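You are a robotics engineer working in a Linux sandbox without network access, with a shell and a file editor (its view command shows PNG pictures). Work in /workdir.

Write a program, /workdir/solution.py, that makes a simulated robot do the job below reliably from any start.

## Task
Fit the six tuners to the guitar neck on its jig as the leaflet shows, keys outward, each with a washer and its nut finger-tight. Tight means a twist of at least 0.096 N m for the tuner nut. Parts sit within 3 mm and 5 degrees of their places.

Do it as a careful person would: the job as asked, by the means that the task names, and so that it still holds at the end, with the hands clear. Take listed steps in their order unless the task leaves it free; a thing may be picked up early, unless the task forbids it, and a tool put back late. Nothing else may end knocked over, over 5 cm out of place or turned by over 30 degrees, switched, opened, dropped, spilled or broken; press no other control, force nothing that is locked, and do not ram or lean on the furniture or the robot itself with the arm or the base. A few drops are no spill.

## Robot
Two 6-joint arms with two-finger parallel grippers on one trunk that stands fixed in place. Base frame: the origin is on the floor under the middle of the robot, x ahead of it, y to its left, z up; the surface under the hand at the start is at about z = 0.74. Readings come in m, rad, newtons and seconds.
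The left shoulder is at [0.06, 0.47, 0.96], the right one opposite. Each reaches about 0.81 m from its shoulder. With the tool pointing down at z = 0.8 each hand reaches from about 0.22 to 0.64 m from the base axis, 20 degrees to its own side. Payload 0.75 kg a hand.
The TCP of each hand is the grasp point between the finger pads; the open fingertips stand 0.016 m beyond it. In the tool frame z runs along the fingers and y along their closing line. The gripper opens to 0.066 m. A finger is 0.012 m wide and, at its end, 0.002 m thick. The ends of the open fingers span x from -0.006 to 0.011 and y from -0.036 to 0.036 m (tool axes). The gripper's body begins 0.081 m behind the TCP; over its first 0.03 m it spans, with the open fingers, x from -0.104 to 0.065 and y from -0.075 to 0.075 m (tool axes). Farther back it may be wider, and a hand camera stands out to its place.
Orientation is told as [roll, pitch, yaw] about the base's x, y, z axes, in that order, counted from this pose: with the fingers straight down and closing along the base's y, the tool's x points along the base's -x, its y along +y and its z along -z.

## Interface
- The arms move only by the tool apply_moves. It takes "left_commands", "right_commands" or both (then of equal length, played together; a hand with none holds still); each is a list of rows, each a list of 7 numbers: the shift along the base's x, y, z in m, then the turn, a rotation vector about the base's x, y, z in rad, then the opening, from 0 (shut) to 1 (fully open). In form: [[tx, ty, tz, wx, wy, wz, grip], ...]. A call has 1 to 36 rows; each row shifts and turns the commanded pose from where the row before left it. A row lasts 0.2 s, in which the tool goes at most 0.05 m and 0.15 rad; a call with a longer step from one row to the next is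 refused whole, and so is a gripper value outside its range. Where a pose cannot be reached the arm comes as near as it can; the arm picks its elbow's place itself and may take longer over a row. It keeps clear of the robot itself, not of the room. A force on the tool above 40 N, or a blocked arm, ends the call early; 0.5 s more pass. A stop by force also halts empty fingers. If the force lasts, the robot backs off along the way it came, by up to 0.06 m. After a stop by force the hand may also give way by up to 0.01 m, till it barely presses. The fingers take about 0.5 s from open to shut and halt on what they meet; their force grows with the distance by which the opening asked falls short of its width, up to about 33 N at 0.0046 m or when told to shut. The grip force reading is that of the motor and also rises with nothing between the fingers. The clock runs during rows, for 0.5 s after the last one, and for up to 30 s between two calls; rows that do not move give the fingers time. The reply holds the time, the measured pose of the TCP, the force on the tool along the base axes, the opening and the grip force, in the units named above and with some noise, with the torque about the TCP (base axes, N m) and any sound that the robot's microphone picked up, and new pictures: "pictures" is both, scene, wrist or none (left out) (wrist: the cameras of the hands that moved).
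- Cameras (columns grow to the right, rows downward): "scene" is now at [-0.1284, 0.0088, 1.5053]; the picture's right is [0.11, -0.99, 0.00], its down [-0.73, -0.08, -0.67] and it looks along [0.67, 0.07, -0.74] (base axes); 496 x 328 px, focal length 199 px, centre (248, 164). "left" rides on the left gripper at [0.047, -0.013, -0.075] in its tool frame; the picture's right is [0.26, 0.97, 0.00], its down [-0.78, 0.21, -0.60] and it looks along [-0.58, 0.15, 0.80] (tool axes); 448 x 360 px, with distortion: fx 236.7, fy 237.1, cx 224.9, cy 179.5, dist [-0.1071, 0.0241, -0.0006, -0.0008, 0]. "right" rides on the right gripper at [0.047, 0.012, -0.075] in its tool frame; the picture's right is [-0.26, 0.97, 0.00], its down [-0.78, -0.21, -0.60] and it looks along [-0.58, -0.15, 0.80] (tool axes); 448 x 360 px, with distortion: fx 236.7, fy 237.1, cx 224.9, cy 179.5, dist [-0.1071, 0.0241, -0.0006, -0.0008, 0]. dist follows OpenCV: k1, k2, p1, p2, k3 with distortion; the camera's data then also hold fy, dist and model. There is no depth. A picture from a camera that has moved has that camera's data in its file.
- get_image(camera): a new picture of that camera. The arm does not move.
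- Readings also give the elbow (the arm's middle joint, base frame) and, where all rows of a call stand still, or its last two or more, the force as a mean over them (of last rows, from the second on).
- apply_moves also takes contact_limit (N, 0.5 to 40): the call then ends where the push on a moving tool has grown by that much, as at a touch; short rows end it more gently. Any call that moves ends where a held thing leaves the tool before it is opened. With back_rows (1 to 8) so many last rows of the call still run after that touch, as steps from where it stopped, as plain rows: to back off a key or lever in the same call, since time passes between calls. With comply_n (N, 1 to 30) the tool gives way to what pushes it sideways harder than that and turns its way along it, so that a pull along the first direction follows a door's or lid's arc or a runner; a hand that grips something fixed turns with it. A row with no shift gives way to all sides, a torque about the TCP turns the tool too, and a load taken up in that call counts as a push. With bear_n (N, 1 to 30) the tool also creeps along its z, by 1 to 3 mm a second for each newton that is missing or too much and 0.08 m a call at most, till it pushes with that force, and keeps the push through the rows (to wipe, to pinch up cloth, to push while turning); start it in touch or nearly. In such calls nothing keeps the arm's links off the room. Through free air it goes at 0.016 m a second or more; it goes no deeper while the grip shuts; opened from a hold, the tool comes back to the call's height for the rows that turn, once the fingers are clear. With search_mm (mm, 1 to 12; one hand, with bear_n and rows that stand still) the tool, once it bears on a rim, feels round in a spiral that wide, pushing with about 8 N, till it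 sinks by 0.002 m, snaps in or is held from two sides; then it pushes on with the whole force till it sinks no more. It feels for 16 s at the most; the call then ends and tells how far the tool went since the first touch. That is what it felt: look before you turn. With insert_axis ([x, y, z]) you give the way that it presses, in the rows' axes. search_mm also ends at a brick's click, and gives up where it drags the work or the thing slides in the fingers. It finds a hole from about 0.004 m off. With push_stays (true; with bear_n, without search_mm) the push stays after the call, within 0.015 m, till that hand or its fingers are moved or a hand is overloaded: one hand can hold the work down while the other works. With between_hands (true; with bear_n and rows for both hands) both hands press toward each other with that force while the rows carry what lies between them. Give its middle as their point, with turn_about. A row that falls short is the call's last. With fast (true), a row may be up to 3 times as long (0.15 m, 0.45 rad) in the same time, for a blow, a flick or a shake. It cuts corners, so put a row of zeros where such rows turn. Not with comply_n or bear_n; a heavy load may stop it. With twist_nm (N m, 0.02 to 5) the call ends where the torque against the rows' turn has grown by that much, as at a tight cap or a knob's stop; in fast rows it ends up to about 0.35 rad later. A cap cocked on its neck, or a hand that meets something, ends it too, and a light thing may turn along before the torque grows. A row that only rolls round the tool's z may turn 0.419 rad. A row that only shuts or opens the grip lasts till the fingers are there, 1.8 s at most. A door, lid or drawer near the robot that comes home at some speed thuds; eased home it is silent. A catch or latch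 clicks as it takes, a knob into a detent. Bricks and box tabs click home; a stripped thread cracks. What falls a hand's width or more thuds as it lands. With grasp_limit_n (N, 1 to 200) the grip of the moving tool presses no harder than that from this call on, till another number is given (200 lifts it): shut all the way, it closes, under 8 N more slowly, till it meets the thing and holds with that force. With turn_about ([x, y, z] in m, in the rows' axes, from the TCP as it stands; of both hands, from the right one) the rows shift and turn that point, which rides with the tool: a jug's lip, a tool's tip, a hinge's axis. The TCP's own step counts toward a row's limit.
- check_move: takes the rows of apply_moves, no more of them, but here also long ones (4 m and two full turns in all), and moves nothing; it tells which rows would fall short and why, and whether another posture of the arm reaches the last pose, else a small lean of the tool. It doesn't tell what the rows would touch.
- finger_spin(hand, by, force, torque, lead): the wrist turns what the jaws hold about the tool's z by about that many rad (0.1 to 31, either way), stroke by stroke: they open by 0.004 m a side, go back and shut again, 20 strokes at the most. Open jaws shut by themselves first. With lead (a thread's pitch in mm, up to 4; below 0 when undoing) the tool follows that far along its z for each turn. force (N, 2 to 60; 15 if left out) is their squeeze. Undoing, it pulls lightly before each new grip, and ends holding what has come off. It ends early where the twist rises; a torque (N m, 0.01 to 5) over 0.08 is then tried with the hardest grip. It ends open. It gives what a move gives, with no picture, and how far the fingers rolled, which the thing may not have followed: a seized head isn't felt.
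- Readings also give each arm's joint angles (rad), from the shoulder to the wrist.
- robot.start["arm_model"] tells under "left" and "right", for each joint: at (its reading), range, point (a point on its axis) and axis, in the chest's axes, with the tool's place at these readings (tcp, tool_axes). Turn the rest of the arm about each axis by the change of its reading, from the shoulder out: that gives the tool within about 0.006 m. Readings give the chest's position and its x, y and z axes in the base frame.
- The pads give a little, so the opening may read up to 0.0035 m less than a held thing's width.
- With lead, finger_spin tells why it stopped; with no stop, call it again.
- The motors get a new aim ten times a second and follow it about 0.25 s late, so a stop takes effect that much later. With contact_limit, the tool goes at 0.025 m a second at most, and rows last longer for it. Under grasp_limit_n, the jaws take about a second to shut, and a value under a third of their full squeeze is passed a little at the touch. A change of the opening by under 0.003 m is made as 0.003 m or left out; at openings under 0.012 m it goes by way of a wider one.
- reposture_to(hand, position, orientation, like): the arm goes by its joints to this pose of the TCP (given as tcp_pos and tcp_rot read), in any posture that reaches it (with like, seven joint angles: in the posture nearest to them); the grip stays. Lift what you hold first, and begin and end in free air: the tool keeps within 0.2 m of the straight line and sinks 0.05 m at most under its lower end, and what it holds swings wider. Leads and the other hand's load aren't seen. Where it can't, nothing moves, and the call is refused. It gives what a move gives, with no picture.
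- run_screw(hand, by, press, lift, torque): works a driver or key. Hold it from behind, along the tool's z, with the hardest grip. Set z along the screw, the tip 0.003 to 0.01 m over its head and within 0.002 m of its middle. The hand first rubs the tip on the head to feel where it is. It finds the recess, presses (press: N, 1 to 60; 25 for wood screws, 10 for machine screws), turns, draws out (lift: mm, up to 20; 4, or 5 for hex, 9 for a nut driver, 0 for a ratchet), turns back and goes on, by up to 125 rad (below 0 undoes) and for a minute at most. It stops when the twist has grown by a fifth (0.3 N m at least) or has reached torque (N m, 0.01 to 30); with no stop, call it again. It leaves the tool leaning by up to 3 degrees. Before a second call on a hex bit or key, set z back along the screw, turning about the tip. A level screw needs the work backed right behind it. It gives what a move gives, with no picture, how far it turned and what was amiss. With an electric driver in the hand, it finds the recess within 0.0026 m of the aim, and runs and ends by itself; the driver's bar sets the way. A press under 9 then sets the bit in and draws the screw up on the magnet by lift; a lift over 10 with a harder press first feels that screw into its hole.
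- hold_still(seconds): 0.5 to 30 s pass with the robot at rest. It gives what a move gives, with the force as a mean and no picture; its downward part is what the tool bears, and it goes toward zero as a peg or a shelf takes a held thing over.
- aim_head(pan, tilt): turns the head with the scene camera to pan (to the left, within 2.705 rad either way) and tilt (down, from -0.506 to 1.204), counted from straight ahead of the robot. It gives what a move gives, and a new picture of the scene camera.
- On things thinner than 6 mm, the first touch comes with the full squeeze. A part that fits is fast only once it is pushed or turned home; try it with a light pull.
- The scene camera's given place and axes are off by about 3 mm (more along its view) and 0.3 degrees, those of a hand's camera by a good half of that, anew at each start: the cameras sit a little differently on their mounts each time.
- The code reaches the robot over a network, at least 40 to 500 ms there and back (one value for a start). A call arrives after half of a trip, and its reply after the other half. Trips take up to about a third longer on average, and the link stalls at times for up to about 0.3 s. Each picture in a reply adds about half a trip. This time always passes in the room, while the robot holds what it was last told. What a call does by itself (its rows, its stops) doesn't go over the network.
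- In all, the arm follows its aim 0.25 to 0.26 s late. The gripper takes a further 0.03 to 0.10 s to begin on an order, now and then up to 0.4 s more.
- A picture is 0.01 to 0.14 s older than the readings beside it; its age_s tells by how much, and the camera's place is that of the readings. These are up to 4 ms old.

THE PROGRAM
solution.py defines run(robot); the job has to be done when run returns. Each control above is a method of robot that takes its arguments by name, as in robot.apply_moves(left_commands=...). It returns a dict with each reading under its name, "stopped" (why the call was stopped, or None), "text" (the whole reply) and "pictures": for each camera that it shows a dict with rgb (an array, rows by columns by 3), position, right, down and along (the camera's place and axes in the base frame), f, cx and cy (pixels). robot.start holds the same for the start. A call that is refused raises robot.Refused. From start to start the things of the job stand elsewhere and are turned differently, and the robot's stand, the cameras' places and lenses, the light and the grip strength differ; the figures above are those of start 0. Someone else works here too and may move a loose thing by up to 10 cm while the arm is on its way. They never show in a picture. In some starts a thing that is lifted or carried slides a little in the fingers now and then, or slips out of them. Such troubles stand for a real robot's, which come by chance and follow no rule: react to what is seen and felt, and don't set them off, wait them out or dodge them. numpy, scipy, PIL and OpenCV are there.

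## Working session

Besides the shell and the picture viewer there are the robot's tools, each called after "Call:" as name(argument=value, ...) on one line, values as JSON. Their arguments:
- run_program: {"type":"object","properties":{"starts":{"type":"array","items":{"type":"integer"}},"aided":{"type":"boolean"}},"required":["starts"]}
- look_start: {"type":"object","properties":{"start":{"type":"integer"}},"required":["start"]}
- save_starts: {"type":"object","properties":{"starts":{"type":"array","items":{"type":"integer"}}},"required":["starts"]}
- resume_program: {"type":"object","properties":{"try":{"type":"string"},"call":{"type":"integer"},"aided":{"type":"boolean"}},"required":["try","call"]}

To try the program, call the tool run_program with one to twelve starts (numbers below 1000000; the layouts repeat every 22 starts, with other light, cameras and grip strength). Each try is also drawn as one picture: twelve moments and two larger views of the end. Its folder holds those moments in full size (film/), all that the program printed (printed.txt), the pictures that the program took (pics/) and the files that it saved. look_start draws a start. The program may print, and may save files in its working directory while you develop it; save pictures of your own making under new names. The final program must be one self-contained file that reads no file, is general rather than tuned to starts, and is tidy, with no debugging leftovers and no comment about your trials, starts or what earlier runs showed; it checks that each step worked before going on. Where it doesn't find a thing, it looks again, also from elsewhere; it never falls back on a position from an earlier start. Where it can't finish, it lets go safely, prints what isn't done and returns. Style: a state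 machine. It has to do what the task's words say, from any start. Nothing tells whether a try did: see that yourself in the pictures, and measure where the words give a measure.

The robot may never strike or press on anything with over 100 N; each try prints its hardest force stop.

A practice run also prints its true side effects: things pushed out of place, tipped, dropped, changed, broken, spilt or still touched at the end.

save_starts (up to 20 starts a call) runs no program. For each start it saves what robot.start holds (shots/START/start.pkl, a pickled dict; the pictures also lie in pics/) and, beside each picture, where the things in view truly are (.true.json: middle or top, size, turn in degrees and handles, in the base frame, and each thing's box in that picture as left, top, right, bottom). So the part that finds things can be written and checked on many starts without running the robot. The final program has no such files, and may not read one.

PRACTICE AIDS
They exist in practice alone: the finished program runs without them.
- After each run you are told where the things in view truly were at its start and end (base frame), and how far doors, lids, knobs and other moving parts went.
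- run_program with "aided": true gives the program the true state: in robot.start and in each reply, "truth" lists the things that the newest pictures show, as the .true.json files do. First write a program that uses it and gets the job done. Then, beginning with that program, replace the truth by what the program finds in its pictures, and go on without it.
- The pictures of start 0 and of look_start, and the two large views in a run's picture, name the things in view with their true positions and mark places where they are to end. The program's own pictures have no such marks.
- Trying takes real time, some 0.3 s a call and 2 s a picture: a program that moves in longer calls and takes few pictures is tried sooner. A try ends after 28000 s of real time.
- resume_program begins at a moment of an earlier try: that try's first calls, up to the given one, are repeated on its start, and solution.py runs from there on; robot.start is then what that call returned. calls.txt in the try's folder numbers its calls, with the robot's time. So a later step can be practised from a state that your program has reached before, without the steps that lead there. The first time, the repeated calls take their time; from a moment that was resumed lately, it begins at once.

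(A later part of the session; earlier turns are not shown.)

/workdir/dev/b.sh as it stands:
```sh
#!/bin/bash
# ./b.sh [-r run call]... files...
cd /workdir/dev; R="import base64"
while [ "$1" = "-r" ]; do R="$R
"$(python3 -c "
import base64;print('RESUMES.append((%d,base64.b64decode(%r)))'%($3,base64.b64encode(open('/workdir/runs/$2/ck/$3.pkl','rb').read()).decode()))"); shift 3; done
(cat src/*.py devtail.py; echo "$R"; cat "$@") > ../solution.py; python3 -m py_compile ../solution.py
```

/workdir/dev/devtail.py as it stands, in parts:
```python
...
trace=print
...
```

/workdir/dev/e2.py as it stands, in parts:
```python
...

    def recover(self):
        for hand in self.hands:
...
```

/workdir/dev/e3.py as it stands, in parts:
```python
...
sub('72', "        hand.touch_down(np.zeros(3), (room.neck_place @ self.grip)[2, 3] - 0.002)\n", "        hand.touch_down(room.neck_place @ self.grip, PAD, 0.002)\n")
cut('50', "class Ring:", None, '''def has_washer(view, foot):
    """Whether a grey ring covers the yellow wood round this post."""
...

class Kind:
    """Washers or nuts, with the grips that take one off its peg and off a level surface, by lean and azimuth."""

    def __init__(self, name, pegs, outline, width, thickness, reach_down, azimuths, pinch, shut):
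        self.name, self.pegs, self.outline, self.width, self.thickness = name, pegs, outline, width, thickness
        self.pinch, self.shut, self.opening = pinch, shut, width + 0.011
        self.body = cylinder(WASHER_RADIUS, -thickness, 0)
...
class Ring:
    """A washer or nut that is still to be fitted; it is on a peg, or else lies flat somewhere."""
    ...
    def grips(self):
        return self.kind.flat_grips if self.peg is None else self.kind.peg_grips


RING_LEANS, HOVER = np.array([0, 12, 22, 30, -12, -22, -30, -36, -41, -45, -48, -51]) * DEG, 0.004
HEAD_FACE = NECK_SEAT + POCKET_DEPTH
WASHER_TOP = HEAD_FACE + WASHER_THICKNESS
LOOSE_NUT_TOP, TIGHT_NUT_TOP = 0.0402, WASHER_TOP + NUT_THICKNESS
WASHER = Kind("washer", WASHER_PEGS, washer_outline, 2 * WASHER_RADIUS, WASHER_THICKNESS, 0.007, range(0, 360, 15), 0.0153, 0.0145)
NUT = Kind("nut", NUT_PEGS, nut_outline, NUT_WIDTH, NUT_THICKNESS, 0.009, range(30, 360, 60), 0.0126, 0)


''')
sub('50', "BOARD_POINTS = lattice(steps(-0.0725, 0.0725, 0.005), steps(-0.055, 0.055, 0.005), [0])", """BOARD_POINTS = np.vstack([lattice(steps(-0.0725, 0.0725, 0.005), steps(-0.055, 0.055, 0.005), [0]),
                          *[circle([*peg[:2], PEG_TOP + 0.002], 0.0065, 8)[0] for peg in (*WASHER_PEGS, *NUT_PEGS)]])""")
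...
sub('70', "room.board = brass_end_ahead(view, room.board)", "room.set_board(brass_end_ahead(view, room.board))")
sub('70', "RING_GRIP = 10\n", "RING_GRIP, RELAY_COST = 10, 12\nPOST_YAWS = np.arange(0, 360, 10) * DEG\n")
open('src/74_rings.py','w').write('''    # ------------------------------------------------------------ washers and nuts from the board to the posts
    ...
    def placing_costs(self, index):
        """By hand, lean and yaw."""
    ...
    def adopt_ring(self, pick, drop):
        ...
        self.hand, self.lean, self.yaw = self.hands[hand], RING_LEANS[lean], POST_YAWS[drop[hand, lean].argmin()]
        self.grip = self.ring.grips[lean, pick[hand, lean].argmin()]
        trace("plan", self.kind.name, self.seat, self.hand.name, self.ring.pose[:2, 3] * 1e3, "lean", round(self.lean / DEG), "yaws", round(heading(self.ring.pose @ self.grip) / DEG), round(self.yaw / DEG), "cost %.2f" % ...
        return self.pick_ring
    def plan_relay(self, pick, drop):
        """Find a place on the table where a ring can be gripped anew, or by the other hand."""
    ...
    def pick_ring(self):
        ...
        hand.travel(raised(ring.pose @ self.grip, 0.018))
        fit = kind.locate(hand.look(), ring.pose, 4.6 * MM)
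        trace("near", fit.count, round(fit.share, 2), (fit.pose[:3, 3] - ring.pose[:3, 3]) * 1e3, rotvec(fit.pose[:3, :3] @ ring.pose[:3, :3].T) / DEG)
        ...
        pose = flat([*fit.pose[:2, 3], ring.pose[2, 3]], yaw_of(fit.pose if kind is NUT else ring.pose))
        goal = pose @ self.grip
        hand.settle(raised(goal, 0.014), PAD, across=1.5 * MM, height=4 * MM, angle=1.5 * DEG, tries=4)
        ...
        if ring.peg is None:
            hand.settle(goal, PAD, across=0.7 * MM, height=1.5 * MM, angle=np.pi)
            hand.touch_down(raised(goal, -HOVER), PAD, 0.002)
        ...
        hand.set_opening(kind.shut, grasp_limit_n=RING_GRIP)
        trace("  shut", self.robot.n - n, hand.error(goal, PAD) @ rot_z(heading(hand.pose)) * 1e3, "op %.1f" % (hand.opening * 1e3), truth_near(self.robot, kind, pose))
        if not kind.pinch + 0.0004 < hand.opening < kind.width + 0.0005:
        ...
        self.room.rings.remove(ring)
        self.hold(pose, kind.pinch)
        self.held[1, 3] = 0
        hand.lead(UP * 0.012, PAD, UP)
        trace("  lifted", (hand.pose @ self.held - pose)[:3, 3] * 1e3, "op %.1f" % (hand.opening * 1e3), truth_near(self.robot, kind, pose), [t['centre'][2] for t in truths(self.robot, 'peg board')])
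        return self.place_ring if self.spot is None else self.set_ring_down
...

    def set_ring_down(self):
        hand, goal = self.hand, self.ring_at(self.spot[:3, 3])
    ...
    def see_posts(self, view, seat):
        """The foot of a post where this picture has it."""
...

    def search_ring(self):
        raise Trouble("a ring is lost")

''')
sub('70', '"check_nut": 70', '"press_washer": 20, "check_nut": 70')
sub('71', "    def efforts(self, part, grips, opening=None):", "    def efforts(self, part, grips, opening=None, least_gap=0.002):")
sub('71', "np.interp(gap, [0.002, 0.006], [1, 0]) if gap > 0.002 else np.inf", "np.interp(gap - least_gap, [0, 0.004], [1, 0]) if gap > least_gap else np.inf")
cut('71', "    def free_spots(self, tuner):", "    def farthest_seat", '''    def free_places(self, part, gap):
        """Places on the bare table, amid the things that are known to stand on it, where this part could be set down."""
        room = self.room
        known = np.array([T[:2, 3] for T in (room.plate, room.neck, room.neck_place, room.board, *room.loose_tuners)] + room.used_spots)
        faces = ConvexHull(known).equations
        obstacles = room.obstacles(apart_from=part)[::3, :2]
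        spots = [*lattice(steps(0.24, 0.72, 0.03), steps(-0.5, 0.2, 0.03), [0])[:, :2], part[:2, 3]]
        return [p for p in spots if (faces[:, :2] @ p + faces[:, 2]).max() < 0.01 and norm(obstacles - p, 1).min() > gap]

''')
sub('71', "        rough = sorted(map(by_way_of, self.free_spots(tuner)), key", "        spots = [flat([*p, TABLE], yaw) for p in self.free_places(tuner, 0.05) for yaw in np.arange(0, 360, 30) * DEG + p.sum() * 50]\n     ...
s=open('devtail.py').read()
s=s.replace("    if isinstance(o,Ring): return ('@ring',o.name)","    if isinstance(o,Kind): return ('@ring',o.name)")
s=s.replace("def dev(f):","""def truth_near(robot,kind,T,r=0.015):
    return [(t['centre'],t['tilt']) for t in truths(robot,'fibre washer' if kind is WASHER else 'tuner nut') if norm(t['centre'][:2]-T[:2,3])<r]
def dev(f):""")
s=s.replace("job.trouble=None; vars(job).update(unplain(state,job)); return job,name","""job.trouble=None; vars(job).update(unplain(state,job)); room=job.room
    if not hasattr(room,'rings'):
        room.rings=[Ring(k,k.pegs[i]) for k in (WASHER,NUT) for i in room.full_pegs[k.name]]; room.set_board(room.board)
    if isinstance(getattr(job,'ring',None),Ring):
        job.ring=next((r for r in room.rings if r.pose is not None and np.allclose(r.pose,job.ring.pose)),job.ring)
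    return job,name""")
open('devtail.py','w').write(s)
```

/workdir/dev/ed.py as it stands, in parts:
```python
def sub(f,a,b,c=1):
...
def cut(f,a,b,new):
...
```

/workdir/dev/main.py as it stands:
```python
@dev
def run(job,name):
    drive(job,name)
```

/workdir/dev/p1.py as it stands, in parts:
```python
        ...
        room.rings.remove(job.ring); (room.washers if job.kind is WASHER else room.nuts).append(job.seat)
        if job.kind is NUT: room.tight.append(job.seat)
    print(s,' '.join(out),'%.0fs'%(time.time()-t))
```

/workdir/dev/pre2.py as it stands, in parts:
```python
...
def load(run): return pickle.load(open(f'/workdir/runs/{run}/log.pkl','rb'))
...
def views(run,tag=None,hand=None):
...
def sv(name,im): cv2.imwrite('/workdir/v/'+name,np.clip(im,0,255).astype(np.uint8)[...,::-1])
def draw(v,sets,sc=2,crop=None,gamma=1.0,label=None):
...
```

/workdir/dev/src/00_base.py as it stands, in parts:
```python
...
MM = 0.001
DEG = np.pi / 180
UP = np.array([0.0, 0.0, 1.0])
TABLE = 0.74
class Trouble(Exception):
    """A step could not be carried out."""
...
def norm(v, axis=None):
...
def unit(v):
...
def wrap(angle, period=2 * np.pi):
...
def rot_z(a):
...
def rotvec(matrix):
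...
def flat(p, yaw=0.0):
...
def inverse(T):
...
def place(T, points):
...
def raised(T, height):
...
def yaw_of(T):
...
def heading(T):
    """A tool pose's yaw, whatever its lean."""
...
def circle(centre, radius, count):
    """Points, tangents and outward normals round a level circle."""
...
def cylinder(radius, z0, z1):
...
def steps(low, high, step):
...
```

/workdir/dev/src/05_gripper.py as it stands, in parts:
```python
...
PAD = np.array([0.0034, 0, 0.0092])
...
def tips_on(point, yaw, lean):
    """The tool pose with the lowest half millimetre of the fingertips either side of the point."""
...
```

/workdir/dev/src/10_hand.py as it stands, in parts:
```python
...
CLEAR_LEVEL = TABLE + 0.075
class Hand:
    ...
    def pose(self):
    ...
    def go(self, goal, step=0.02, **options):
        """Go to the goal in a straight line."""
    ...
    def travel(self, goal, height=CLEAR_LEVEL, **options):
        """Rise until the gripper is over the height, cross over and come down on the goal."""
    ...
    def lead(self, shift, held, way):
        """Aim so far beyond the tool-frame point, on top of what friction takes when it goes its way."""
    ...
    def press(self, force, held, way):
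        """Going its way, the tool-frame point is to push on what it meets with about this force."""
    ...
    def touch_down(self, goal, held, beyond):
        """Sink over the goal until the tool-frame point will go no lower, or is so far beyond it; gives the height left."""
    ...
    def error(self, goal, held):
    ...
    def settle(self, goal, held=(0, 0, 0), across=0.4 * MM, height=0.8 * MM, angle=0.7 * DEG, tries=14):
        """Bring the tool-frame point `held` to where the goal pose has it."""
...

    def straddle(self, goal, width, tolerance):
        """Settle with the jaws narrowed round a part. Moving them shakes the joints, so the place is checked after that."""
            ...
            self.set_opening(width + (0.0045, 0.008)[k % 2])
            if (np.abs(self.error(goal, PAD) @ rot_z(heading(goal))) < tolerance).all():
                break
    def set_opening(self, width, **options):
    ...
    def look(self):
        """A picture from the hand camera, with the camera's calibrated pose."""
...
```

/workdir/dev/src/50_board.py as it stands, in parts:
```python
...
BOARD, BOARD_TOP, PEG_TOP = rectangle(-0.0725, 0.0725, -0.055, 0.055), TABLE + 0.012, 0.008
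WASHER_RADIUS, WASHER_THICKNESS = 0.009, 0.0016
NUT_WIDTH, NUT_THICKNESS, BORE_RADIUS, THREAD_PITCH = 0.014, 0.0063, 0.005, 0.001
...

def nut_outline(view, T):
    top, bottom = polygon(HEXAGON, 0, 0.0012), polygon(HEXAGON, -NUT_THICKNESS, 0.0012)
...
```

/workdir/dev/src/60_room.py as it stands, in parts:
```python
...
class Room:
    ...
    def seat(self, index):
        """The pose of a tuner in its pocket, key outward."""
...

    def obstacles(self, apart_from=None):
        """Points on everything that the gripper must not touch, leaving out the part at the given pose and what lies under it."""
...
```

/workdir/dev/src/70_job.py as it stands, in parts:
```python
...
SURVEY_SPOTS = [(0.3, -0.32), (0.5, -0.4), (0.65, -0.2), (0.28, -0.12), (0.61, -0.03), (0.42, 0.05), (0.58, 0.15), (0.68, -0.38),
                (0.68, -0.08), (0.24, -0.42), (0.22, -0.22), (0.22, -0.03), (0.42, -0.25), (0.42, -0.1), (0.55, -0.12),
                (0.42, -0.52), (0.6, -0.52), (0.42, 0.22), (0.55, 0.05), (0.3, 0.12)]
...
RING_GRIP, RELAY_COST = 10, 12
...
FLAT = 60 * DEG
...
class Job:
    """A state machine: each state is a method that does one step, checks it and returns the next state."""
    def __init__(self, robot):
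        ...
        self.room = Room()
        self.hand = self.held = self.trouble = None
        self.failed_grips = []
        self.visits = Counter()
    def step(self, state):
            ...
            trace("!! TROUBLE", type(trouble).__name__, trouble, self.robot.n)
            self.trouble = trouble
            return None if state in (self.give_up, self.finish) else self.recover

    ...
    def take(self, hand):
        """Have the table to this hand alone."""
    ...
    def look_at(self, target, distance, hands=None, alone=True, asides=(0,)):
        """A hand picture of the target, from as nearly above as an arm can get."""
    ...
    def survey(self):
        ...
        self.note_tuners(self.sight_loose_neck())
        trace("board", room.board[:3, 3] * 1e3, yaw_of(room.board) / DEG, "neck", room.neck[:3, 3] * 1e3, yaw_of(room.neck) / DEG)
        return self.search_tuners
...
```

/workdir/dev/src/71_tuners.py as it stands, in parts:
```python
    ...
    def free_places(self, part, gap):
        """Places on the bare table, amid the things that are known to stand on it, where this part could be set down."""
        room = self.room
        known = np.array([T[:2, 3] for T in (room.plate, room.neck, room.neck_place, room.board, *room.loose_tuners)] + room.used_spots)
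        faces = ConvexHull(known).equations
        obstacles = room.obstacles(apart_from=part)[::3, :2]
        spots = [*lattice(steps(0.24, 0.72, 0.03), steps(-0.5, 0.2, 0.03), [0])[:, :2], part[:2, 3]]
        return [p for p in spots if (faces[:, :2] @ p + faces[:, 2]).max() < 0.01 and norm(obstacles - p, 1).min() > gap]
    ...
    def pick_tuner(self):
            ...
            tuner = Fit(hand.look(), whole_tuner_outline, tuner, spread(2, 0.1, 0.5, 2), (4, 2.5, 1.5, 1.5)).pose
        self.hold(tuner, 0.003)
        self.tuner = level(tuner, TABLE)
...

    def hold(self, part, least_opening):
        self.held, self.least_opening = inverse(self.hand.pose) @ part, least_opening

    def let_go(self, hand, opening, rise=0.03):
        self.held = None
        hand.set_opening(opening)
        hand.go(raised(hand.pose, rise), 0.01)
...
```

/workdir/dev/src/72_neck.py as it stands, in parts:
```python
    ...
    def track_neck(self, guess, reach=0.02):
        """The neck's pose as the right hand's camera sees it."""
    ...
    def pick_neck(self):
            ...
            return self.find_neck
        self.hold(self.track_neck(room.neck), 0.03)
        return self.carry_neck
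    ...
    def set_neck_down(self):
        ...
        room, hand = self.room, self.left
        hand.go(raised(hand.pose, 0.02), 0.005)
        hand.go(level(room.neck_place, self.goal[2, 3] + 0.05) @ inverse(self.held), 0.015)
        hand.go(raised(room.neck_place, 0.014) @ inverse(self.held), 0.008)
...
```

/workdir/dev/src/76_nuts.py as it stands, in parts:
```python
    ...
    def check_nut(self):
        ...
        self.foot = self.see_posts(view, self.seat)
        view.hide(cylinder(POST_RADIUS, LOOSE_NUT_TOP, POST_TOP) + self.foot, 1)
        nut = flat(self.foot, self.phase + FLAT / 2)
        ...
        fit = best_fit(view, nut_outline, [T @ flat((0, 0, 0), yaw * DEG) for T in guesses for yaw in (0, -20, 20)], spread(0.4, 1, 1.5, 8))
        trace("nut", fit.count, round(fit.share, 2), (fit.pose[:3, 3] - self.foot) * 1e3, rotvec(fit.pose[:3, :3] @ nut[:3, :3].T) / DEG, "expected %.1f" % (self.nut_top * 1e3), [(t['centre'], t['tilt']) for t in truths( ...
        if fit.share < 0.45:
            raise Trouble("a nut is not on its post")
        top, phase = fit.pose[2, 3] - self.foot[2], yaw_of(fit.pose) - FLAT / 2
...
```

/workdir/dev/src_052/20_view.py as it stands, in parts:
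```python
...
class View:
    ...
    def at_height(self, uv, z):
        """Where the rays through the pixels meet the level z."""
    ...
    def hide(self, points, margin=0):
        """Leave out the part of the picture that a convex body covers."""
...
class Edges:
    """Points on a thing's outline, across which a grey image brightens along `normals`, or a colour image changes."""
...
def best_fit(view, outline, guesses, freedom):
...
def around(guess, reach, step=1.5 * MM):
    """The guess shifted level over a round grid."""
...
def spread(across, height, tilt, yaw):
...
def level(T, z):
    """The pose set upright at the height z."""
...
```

View /workdir/v/a.png

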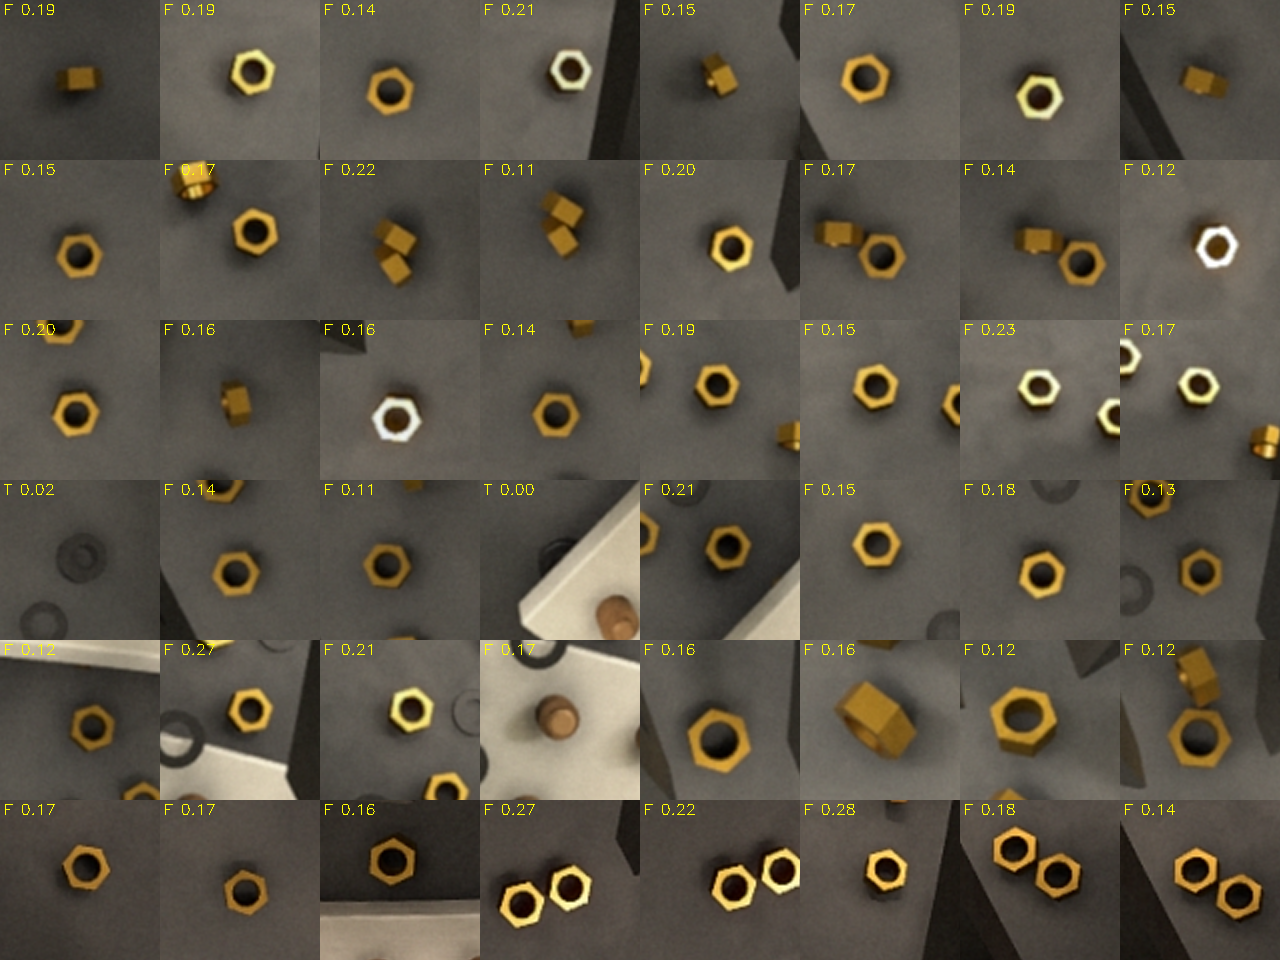

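```bash
cd /workdir/dev; python3 - <<'E'
from pre2 import *
L=load('054_start0')
for i in (456,470,478,479,480,481,482,485):
    n,k,o=L[i]
    print(i,n,np.array(o.get('right_tcp_pos',[0]))*1e3,o.get('right_ft_force'),[(t['name'][-6:],*[round(x*1e3) for x in t['centre']],t['tilt']) for t in o.get('truth',[]) if t['name']=='peg board' or norm(t['centre'][:2]-np.array([0.62,-0.29]))<0.05])
V=[v for v in views('054_start0') if 450<v.n<490]
sv('a.png',np.hstack([draw(v,[],1) for v in V[:4]]))
E
```

```text
456 get_image [0.] None [('washer', 632, -306, 761, 0), (' board', 599, -320, 752, 0)]
470 apply_moves [ 561.2 -271.8  769.2] [-8.3, -4.6, 2.1] [('washer', 632, -306, 761, 0), (' board', 599, -320, 752, 0)]
478 apply_moves [ 560.9 -270.6  769.8] [-7.2, -4.6, 0.6] [('washer', 632, -306, 761, 0), (' board', 599, -320, 752, 0)]
479 apply_moves [ 562.4 -269.8  771. ] [-0.7, -0.3, -0.4] [('washer', 632, -305, 761, 0), (' board', 599, -320, 752, 0)]
480 apply_moves [ 558.4 -271.   777.4] [0.1, 0.6, -7.0] [('washer', 629, -306, 763, 3), (' board', 595, -321, 756, 3)]
481 apply_moves [ 437.7 -355.5  824.5] [7.5, 3.2, -3.3] [(' board', 541, -342, 760, 9)]
482 get_image [0.] None [(' board', 541, -342, 760, 9)]
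485 apply_moves [ 445.3 -368.8  821.8] [1.3, -0.2, 4.9] [(' board', 541, -342, 760, 9)]
```

View /workdir/v/a.png

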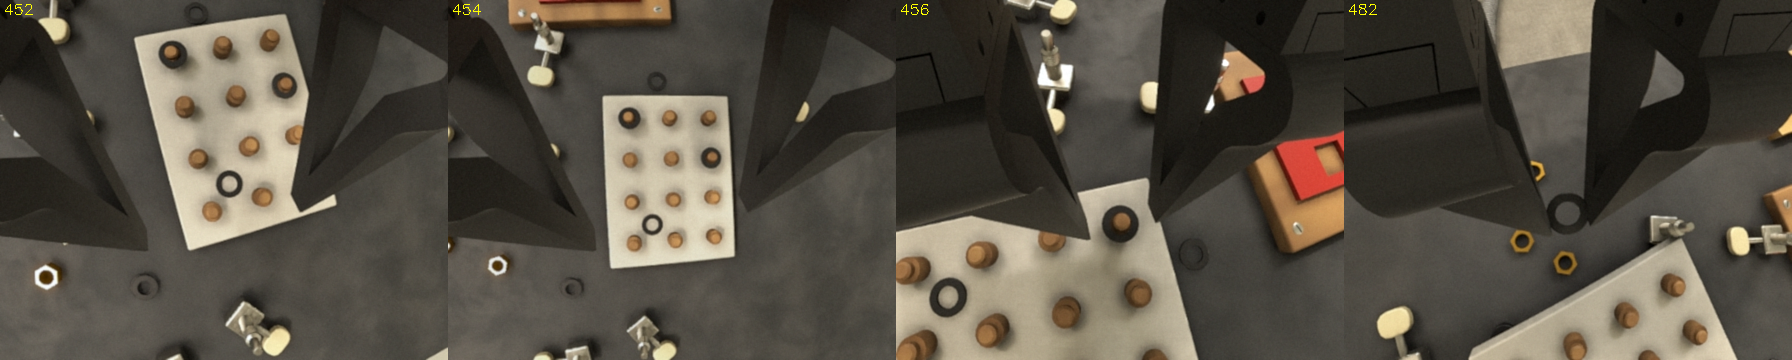

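```bash
cd /workdir/dev; cp -r src src_055; cat ed.py; cat > /tmp/e1.py <<'E'
import sys; sys.path.insert(0,'/workdir/dev')
from ed import *
sub('10','''    def straddle(self, goal, width, tolerance):''','''    def kneel(self, goal, gap):
        """Rest the fingertips lightly on the surface that lies about so far under the goal."""
        for _ in range(3):
            self.settle(goal, PAD, across=0.7 * MM, height=1.5 * MM, angle=np.pi)
            self.touch_down(raised(goal, -gap), PAD, 0.005)
            self.press(-UP * 0.4, PAD, -UP)
            if (np.abs(self.error(goal, PAD) @ rot_z(heading(goal)))[:2] < [1.5 * MM, 2.5 * MM]).all():
                break

    def straddle(self, goal, width):''')
sub('10','''rot_z(heading(goal))) < tolerance).all():''','''rot_z(heading(goal))) < [1.8 * MM, 0.6 * MM, 1.5 * MM]).all():''')
sub('50','''def nut_outline(view, T):''','''def pin_outline(view, T):
    """The end of the peg that stands in a washer."""
    points, tangents, normals = circle(UP * PIN_HEIGHT, PIN_RADIUS, 28)
    far = normals @ unit(place(inverse(T), view.eye)) < 0.25
    return [Edges(view.red, points[far], tangents[far], -normals[far], 12)]


def nut_outline(view, T):''')
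sub('50','''WASHER_RADIUS, WASHER_THICKNESS = 0.009, 0.0016''','''WASHER_RADIUS, WASHER_THICKNESS, PIN_RADIUS, PIN_HEIGHT = 0.009, 0.0016, 0.004, 0.0014''')
sub('50','''class Kind:''','''def spot_rings(view, kind, T, reach):
    """Places within reach of T, on its level, where a dark ring or a brass spot stands out all round; the clearest first."""
    step, edge = 0.5 * MM, kind.width / 2
    image = -np.log(view.grey + 5) if kind is WASHER else np.log(view.red + 10) - 0.5 * np.log(view.blue + 10)
    plan = view.plan(image, T, (reach + 26 * step,) * 2, step)
    x, y = np.mgrid[-26:27, -26:27] * step
    radii, sectors = np.hypot(x, y), np.floor(np.arctan2(y, x) * 4 / np.pi) % 8
    ring, outside = (radii > HOLE_RADIUS) & (radii < edge), (radii > edge + 0.0007) & (radii < edge + 0.0035)

    def mean(values, zone):
        return cv2.matchTemplate(np.nan_to_num(values).astype(np.float32), (zone / zone.sum()).astype(np.float32), cv2.TM_CCORR)

    contrasts = np.sort([mean(plan, ring & (sectors == k)) - mean(plan, outside & (sectors == k)) for k in range(8)], 0)
    scores = contrasts[1:5].mean(0) * (mean(np.isnan(plan), radii < edge + 0.003) < 0.01)
    if kind is WASHER:
        through = mean(plan, radii < 0.0045) - mean(plan, outside)
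        scores -= np.maximum(through, -0.5 * through)
    peaks = np.argwhere((scores == cv2.dilate(scores, np.ones((25, 25)))) & (scores > (0.03 if kind is WASHER else 0.2)))
    return [T @ flat([*(peak - (len(scores) - 1) / 2) * step, 0]) for peak in sorted(peaks, key=lambda peak: -scores[tuple(peak)])]


class Kind:''')
sub('50','''azimuths, pinch, shut):''','''azimuths, pinch, shut, squeeze):''')
sub('50','''        self.pinch, self.shut, self.opening = pinch, shut, width + 0.011''','''        self.pinch, self.shut, self.squeeze, self.opening = pinch, shut, squeeze, width + 0.011''')
sub('50','''0.0153, 0.0145)''','''0.0153, 0.0145, 3)''')
sub('50','''0.0126, 0)''','''0.0126, 0, 10)''')
sub('50','''        return self.kind.flat_grips if self.peg is None else self.kind.peg_grips
''','''        return self.kind.flat_grips if self.peg is None else self.kind.peg_grips

    def locate(self, view):
        """The pose at which to grip the ring, or None if the picture doesn't show it at its place."""
        if self.kind is WASHER and self.peg is None:
            return next(iter(spot_rings(view, WASHER, self.pose, 0.008)), None)
        fit = self.kind.locate(view, self.pose, 4.6 * MM)
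        trace("near", fit.count, round(fit.share, 2), (fit.pose[:3, 3] - self.pose[:3, 3]) * 1e3, rotvec(fit.pose[:3, :3] @ self.pose[:3, :3].T) / DEG)
        if self.kind is NUT:
            return level(fit.pose, self.pose[2, 3]) if fit.share > 0.5 else None
        pin = best_fit(view, pin_outline, around(level(fit.pose, self.pose[2, 3]), 1.6 * MM), spread(1, 0.1, 0.1, 0.1))
        return flat(pin.pose[:3, 3], yaw_of(self.pose)) if fit.share > 0.33 and pin.share > 0.4 else None
''')
sub('60','''    def obstacles(self, apart_from=None):''','''    def ground(self, pose):
        """The height of what is known to lie under the pose."""
        points = self.obstacles()
        return points[norm(points[:, :2] - pose[:2, 3], 1) < 0.006, 2].max(initial=TABLE)

    def obstacles(self, apart_from=None):''')
cut('74','''        fit = kind.locate(hand.look(), ring.pose, 4.6 * MM)''','''        goal = pose @ self.grip''','''        pose = ring.locate(hand.look())
        if pose is None:
            return self.put_ring_off
''')
cut('74','''            hand.settle(goal, PAD, across=0.7 * MM, height=1.5 * MM, angle=np.pi)''','''        trace("  shut"''','''            hand.set_opening(kind.width + 0.007)
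            hand.kneel(goal, HOVER)
        else:
            hand.straddle(goal, kind.width)
        hand.set_opening(kind.shut, grasp_limit_n=kind.squeeze)
''')
sub('74','''        self.hold(pose, kind.pinch)
        self.held[1, 3] = 0
        hand.lead(UP * 0.012, PAD, UP)
''','''        self.hold("ring", pose, kind.pinch)
        self.held[1, 3] = 0
        hand.settle(raised(hand.pose, 0.009), PAD, across=1.2 * MM, height=3 * MM, angle=np.pi, tries=5)
''')
sub('74','''    def set_ring_down(self):''','''    def withdraw_ring(self):
        """Find a place on the table for a ring that has to be gripped afresh."""
        hand, drop = self.hand, self.placing_costs(self.seat)
        hand.go(raised(hand.pose, 0.02), 0.005)
        pick = np.full(drop.shape, np.inf)
        pick[self.hands.index(hand), RING_LEANS == self.lean] = 0
        self.plan_relay(pick, drop)
        return self.set_ring_down

    def set_ring_down(self):''')
cut('74','''    def search_ring(self):''',None,'''    def search_ring(self):
        """Look for a ring that fell: first on its post, then where it was last held, then all over the table."""
        room, kind = self.room, self.kind
        view = self.look_at(place(room.seat(self.seat), UP * WASHER_TOP), 0.15)
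        self.foot = self.see_posts(view, self.seat)
        if kind is WASHER and self.seat not in room.washers and has_washer(view, self.foot):
            self.adopt_ring(*[self.placing_costs(self.seat)] * 2)
            self.take(self.hand).travel(tips_on(self.foot + UP * (POST_TOP + 0.01), self.yaw, self.lean))
            return self.press_washer
        if kind is NUT and self.seat not in room.nuts and find_nut(view, self.foot, 0).share > 0.55:
            room.nuts.append(self.seat)
            self.phase, self.nut_top = 0, LOOSE_NUT_TOP
            return self.plan_strokes
        for spot in [self.last_held, room.plate[:2, 3], room.board[:2, 3], *SURVEY_SPOTS]:
            if self.note_ring(self.look_at(np.array([*spot, TABLE]), 0.19)):
                return self.choose_ring
        raise Trouble(f"a {kind.name} is lost")

    def note_ring(self, view):
        """Add a ring that lies flat somewhere in the picture to the list; tells whether there was one."""
        room, kind = self.room, self.kind
        for z in (TABLE, BOARD_TOP, room.neck[2, 3]):
            for T in spot_rings(view, kind, flat(view.at_height([view.centre], z + kind.thickness)[0]), 0.15):
                if abs(room.ground(T) - z) > 0.003:
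                    continue
                if kind is NUT:
                    guesses = [S @ flat((0, 0, 0), yaw * DEG) for S in around(T, 1.6 * MM) for yaw in (0, 20, 40)]
                    fit = best_fit(view, nut_outline, guesses, spread(2, 0.5, 1, 8))
                    trace("loose nut", round(fit.share, 2), T[:3, 3] * 1e3)
                    if fit.share < 0.7:
                        continue
                    T = level(fit.pose, T[2, 3])
                trace("found", kind.name, T[:3, 3] * 1e3)
                room.rings.append(Ring(kind, pose=T))
                return True
        return False

''')
sub('74','''        self.grip = self.ring.grips[lean, pick[hand, lean].argmin()]
''','''        self.grip = self.ring.grips[lean, pick[hand, lean].argmin() % self.ring.grips.shape[1]]
''')
sub('50','''def has_washer(view, foot):''','''def find_nut(view, foot, yaw):
    """A fit of the nut on this post, anywhere on its thread."""
    view.hide(cylinder(POST_RADIUS, LOOSE_NUT_TOP, POST_TOP) + foot, 1)
    guesses = [flat(foot + UP * top, yaw) for top in steps(TIGHT_NUT_TOP, LOOSE_NUT_TOP, 1.3 * MM)]
    guesses += around(guesses[-1], 1.6 * MM)
    return best_fit(view, nut_outline, [T @ flat((0, 0, 0), turn * DEG) for T in guesses for turn in (0, -20, 20)], spread(0.4, 1, 1.5, 8))


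def has_washer(view, foot):''')
cut('76','''        view.hide(cylinder(POST_RADIUS, LOOSE_NUT_TOP, POST_TOP)''','''        trace("nut",''','''        fit = find_nut(view, self.foot, self.phase + FLAT / 2)
''')
sub('76','''rotvec(fit.pose[:3, :3] @ nut[:3, :3].T) / DEG''','''round(wrap(yaw_of(fit.pose) - self.phase - FLAT / 2, FLAT) / DEG)''')
cut('76','''            raise Trouble("a nut is not on its post")''','''            room.tight.append''','''            room.nuts.remove(self.seat)
            self.last_held = self.foot[:2]
            return self.search_ring
        top, phase = fit.pose[2, 3] - self.foot[2], yaw_of(fit.pose) - FLAT / 2
        self.nut_top = min(top, LOOSE_NUT_TOP) if top > self.nut_top + 3.2 * MM else max(self.nut_top, TIGHT_NUT_TOP)
        is_down = self.nut_top < TIGHT_NUT_TOP + 0.7 * MM
        if self.resisted > (1 if is_down else 4) and abs(wrap(phase - self.seen_phase, FLAT)) < 12 * DEG:
''')
sub('71','''    def hold(self, part, least_opening):
        self.held, self.least_opening = inverse(self.hand.pose) @ part, least_opening

    def let_go(self, hand, opening, rise=0.03):
        self.held = None
''','''    def hold(self, cargo, part, least_opening):
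        self.cargo, self.held, self.least_opening = cargo, inverse(self.hand.pose) @ part, least_opening

    def let_go(self, hand, opening, rise=0.03):
        if self.cargo:
            self.cargo, self.last_held = None, self.hand.pose[:2, 3]
''')
s=open('/workdir/dev/src/71_tuners.py').read().replace('self.hold(tuner, 0.003)','self.hold("tuner", tuner, 0.003)'); open('/workdir/dev/src/71_tuners.py','w').write(s)
sub('72','self.hold(self.track_neck(room.neck), 0.03)','self.hold("neck", self.track_neck(room.neck), 0.03)')
sub('72','''        hand.go(raised(hand.pose, 0.02), 0.005)
        hand.go(level(room.neck_place''','''        neck = hand.pose @ self.held
        hand.go(level(neck, self.goal[2, 3] + 0.05) @ inverse(self.held), 0.005)
        hand.go(level(room.neck_place''')
sub('70','''RING_GRIP, RELAY_COST = 10, 12''','''RELAY_COST = 12''')
sub('70','''        self.hand = self.held = self.trouble = None
''','''        self.hand = self.cargo = self.trouble = self.failed_state = None
        self.last_held, self.calibrated = SURVEY_SPOTS[0], False
''')
sub('70','''            self.trouble = trouble
''','''            self.trouble, self.failed_state = trouble, name
''')
sub('70','''        room = self.room
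        if len(room.seated) < 6:
''','''        room = self.room
        if not self.calibrated:
            return self.find_things
        if len(room.seated) < 6:
''')
sub('70','''        trace("board", room.board''','''        self.calibrated = True
        trace("board", room.board''')
cut('80','''    def recover(self):''',None,'''    def set_cargo_down(self):
        return {"tuner": self.withdraw_tuner, "neck": self.set_neck_down, "ring": self.withdraw_ring}[self.cargo]

    def still_held(self):
        return self.cargo and not isinstance(self.trouble, Lost) and self.hand.opening > self.least_opening

    def free_hands(self):
        for hand in self.hands:
            if hand.pose[2, 3] < CLEAR_LEVEL + 0.02 or self.cargo:
                self.let_go(hand, max(hand.opening + 0.012, 0.03), 0.04)

    def recover(self):
        """Set down what is still held; or else get the hands clear and look for what fell."""
        cargo = self.cargo
        if self.still_held() and not self.failed_state.endswith("_down"):
            return self.set_cargo_down
        if cargo == "neck":
            self.room.neck = self.hand.pose @ self.held
        self.free_hands()
        return {"tuner": self.search_tuners, "neck": self.find_neck, "ring": self.search_ring}.get(cargo, self.next_step)

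    def give_up(self):
        room = self.room
        print(f"Not finished: {self.trouble}. Still to be done: {6 - len(room.seated)} tuners into their pockets, "
              f"{'' if room.neck_on else 'the neck onto them, '}{6 - len(room.washers)} washers, {6 - len(room.tight)} nuts.")
        state = self.set_cargo_down
        while self.still_held() and state != self.recover:
            state = self.step(state)
        self.free_hands()
        return self.finish

''')
E
python3 /tmp/e1.py; cat > src/90_run.py <<'E'

def run(robot):
    job = Job(robot)
    state = job.find_things
    while state:
        state = job.step(state)
E
./b.sh main.py; grep -n "self.held is\|held = None" src/*
```

```text
def sub(f,a,b,c=1):
    f='/workdir/dev/'+f if '/' in f or f=='devtail.py' else [x for x in __import__('glob').glob('/workdir/dev/src/%s*'%f)][0]
    s=open(f).read(); assert a in s,(f,a); open(f,'w').write(s.replace(a,b,c))
def cut(f,a,b,new):
    f=[x for x in __import__('glob').glob('/workdir/dev/src/%s*'%f)][0]
    s=open(f).read(); i=s.index(a); j=s.index(b,i+1) if b else len(s); open(f,'w').write(s[:i]+new+s[j:])
src/71_tuners.py:119:            self.cargo, self.last_held = None, self.hand.pose[:2, 3]
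```

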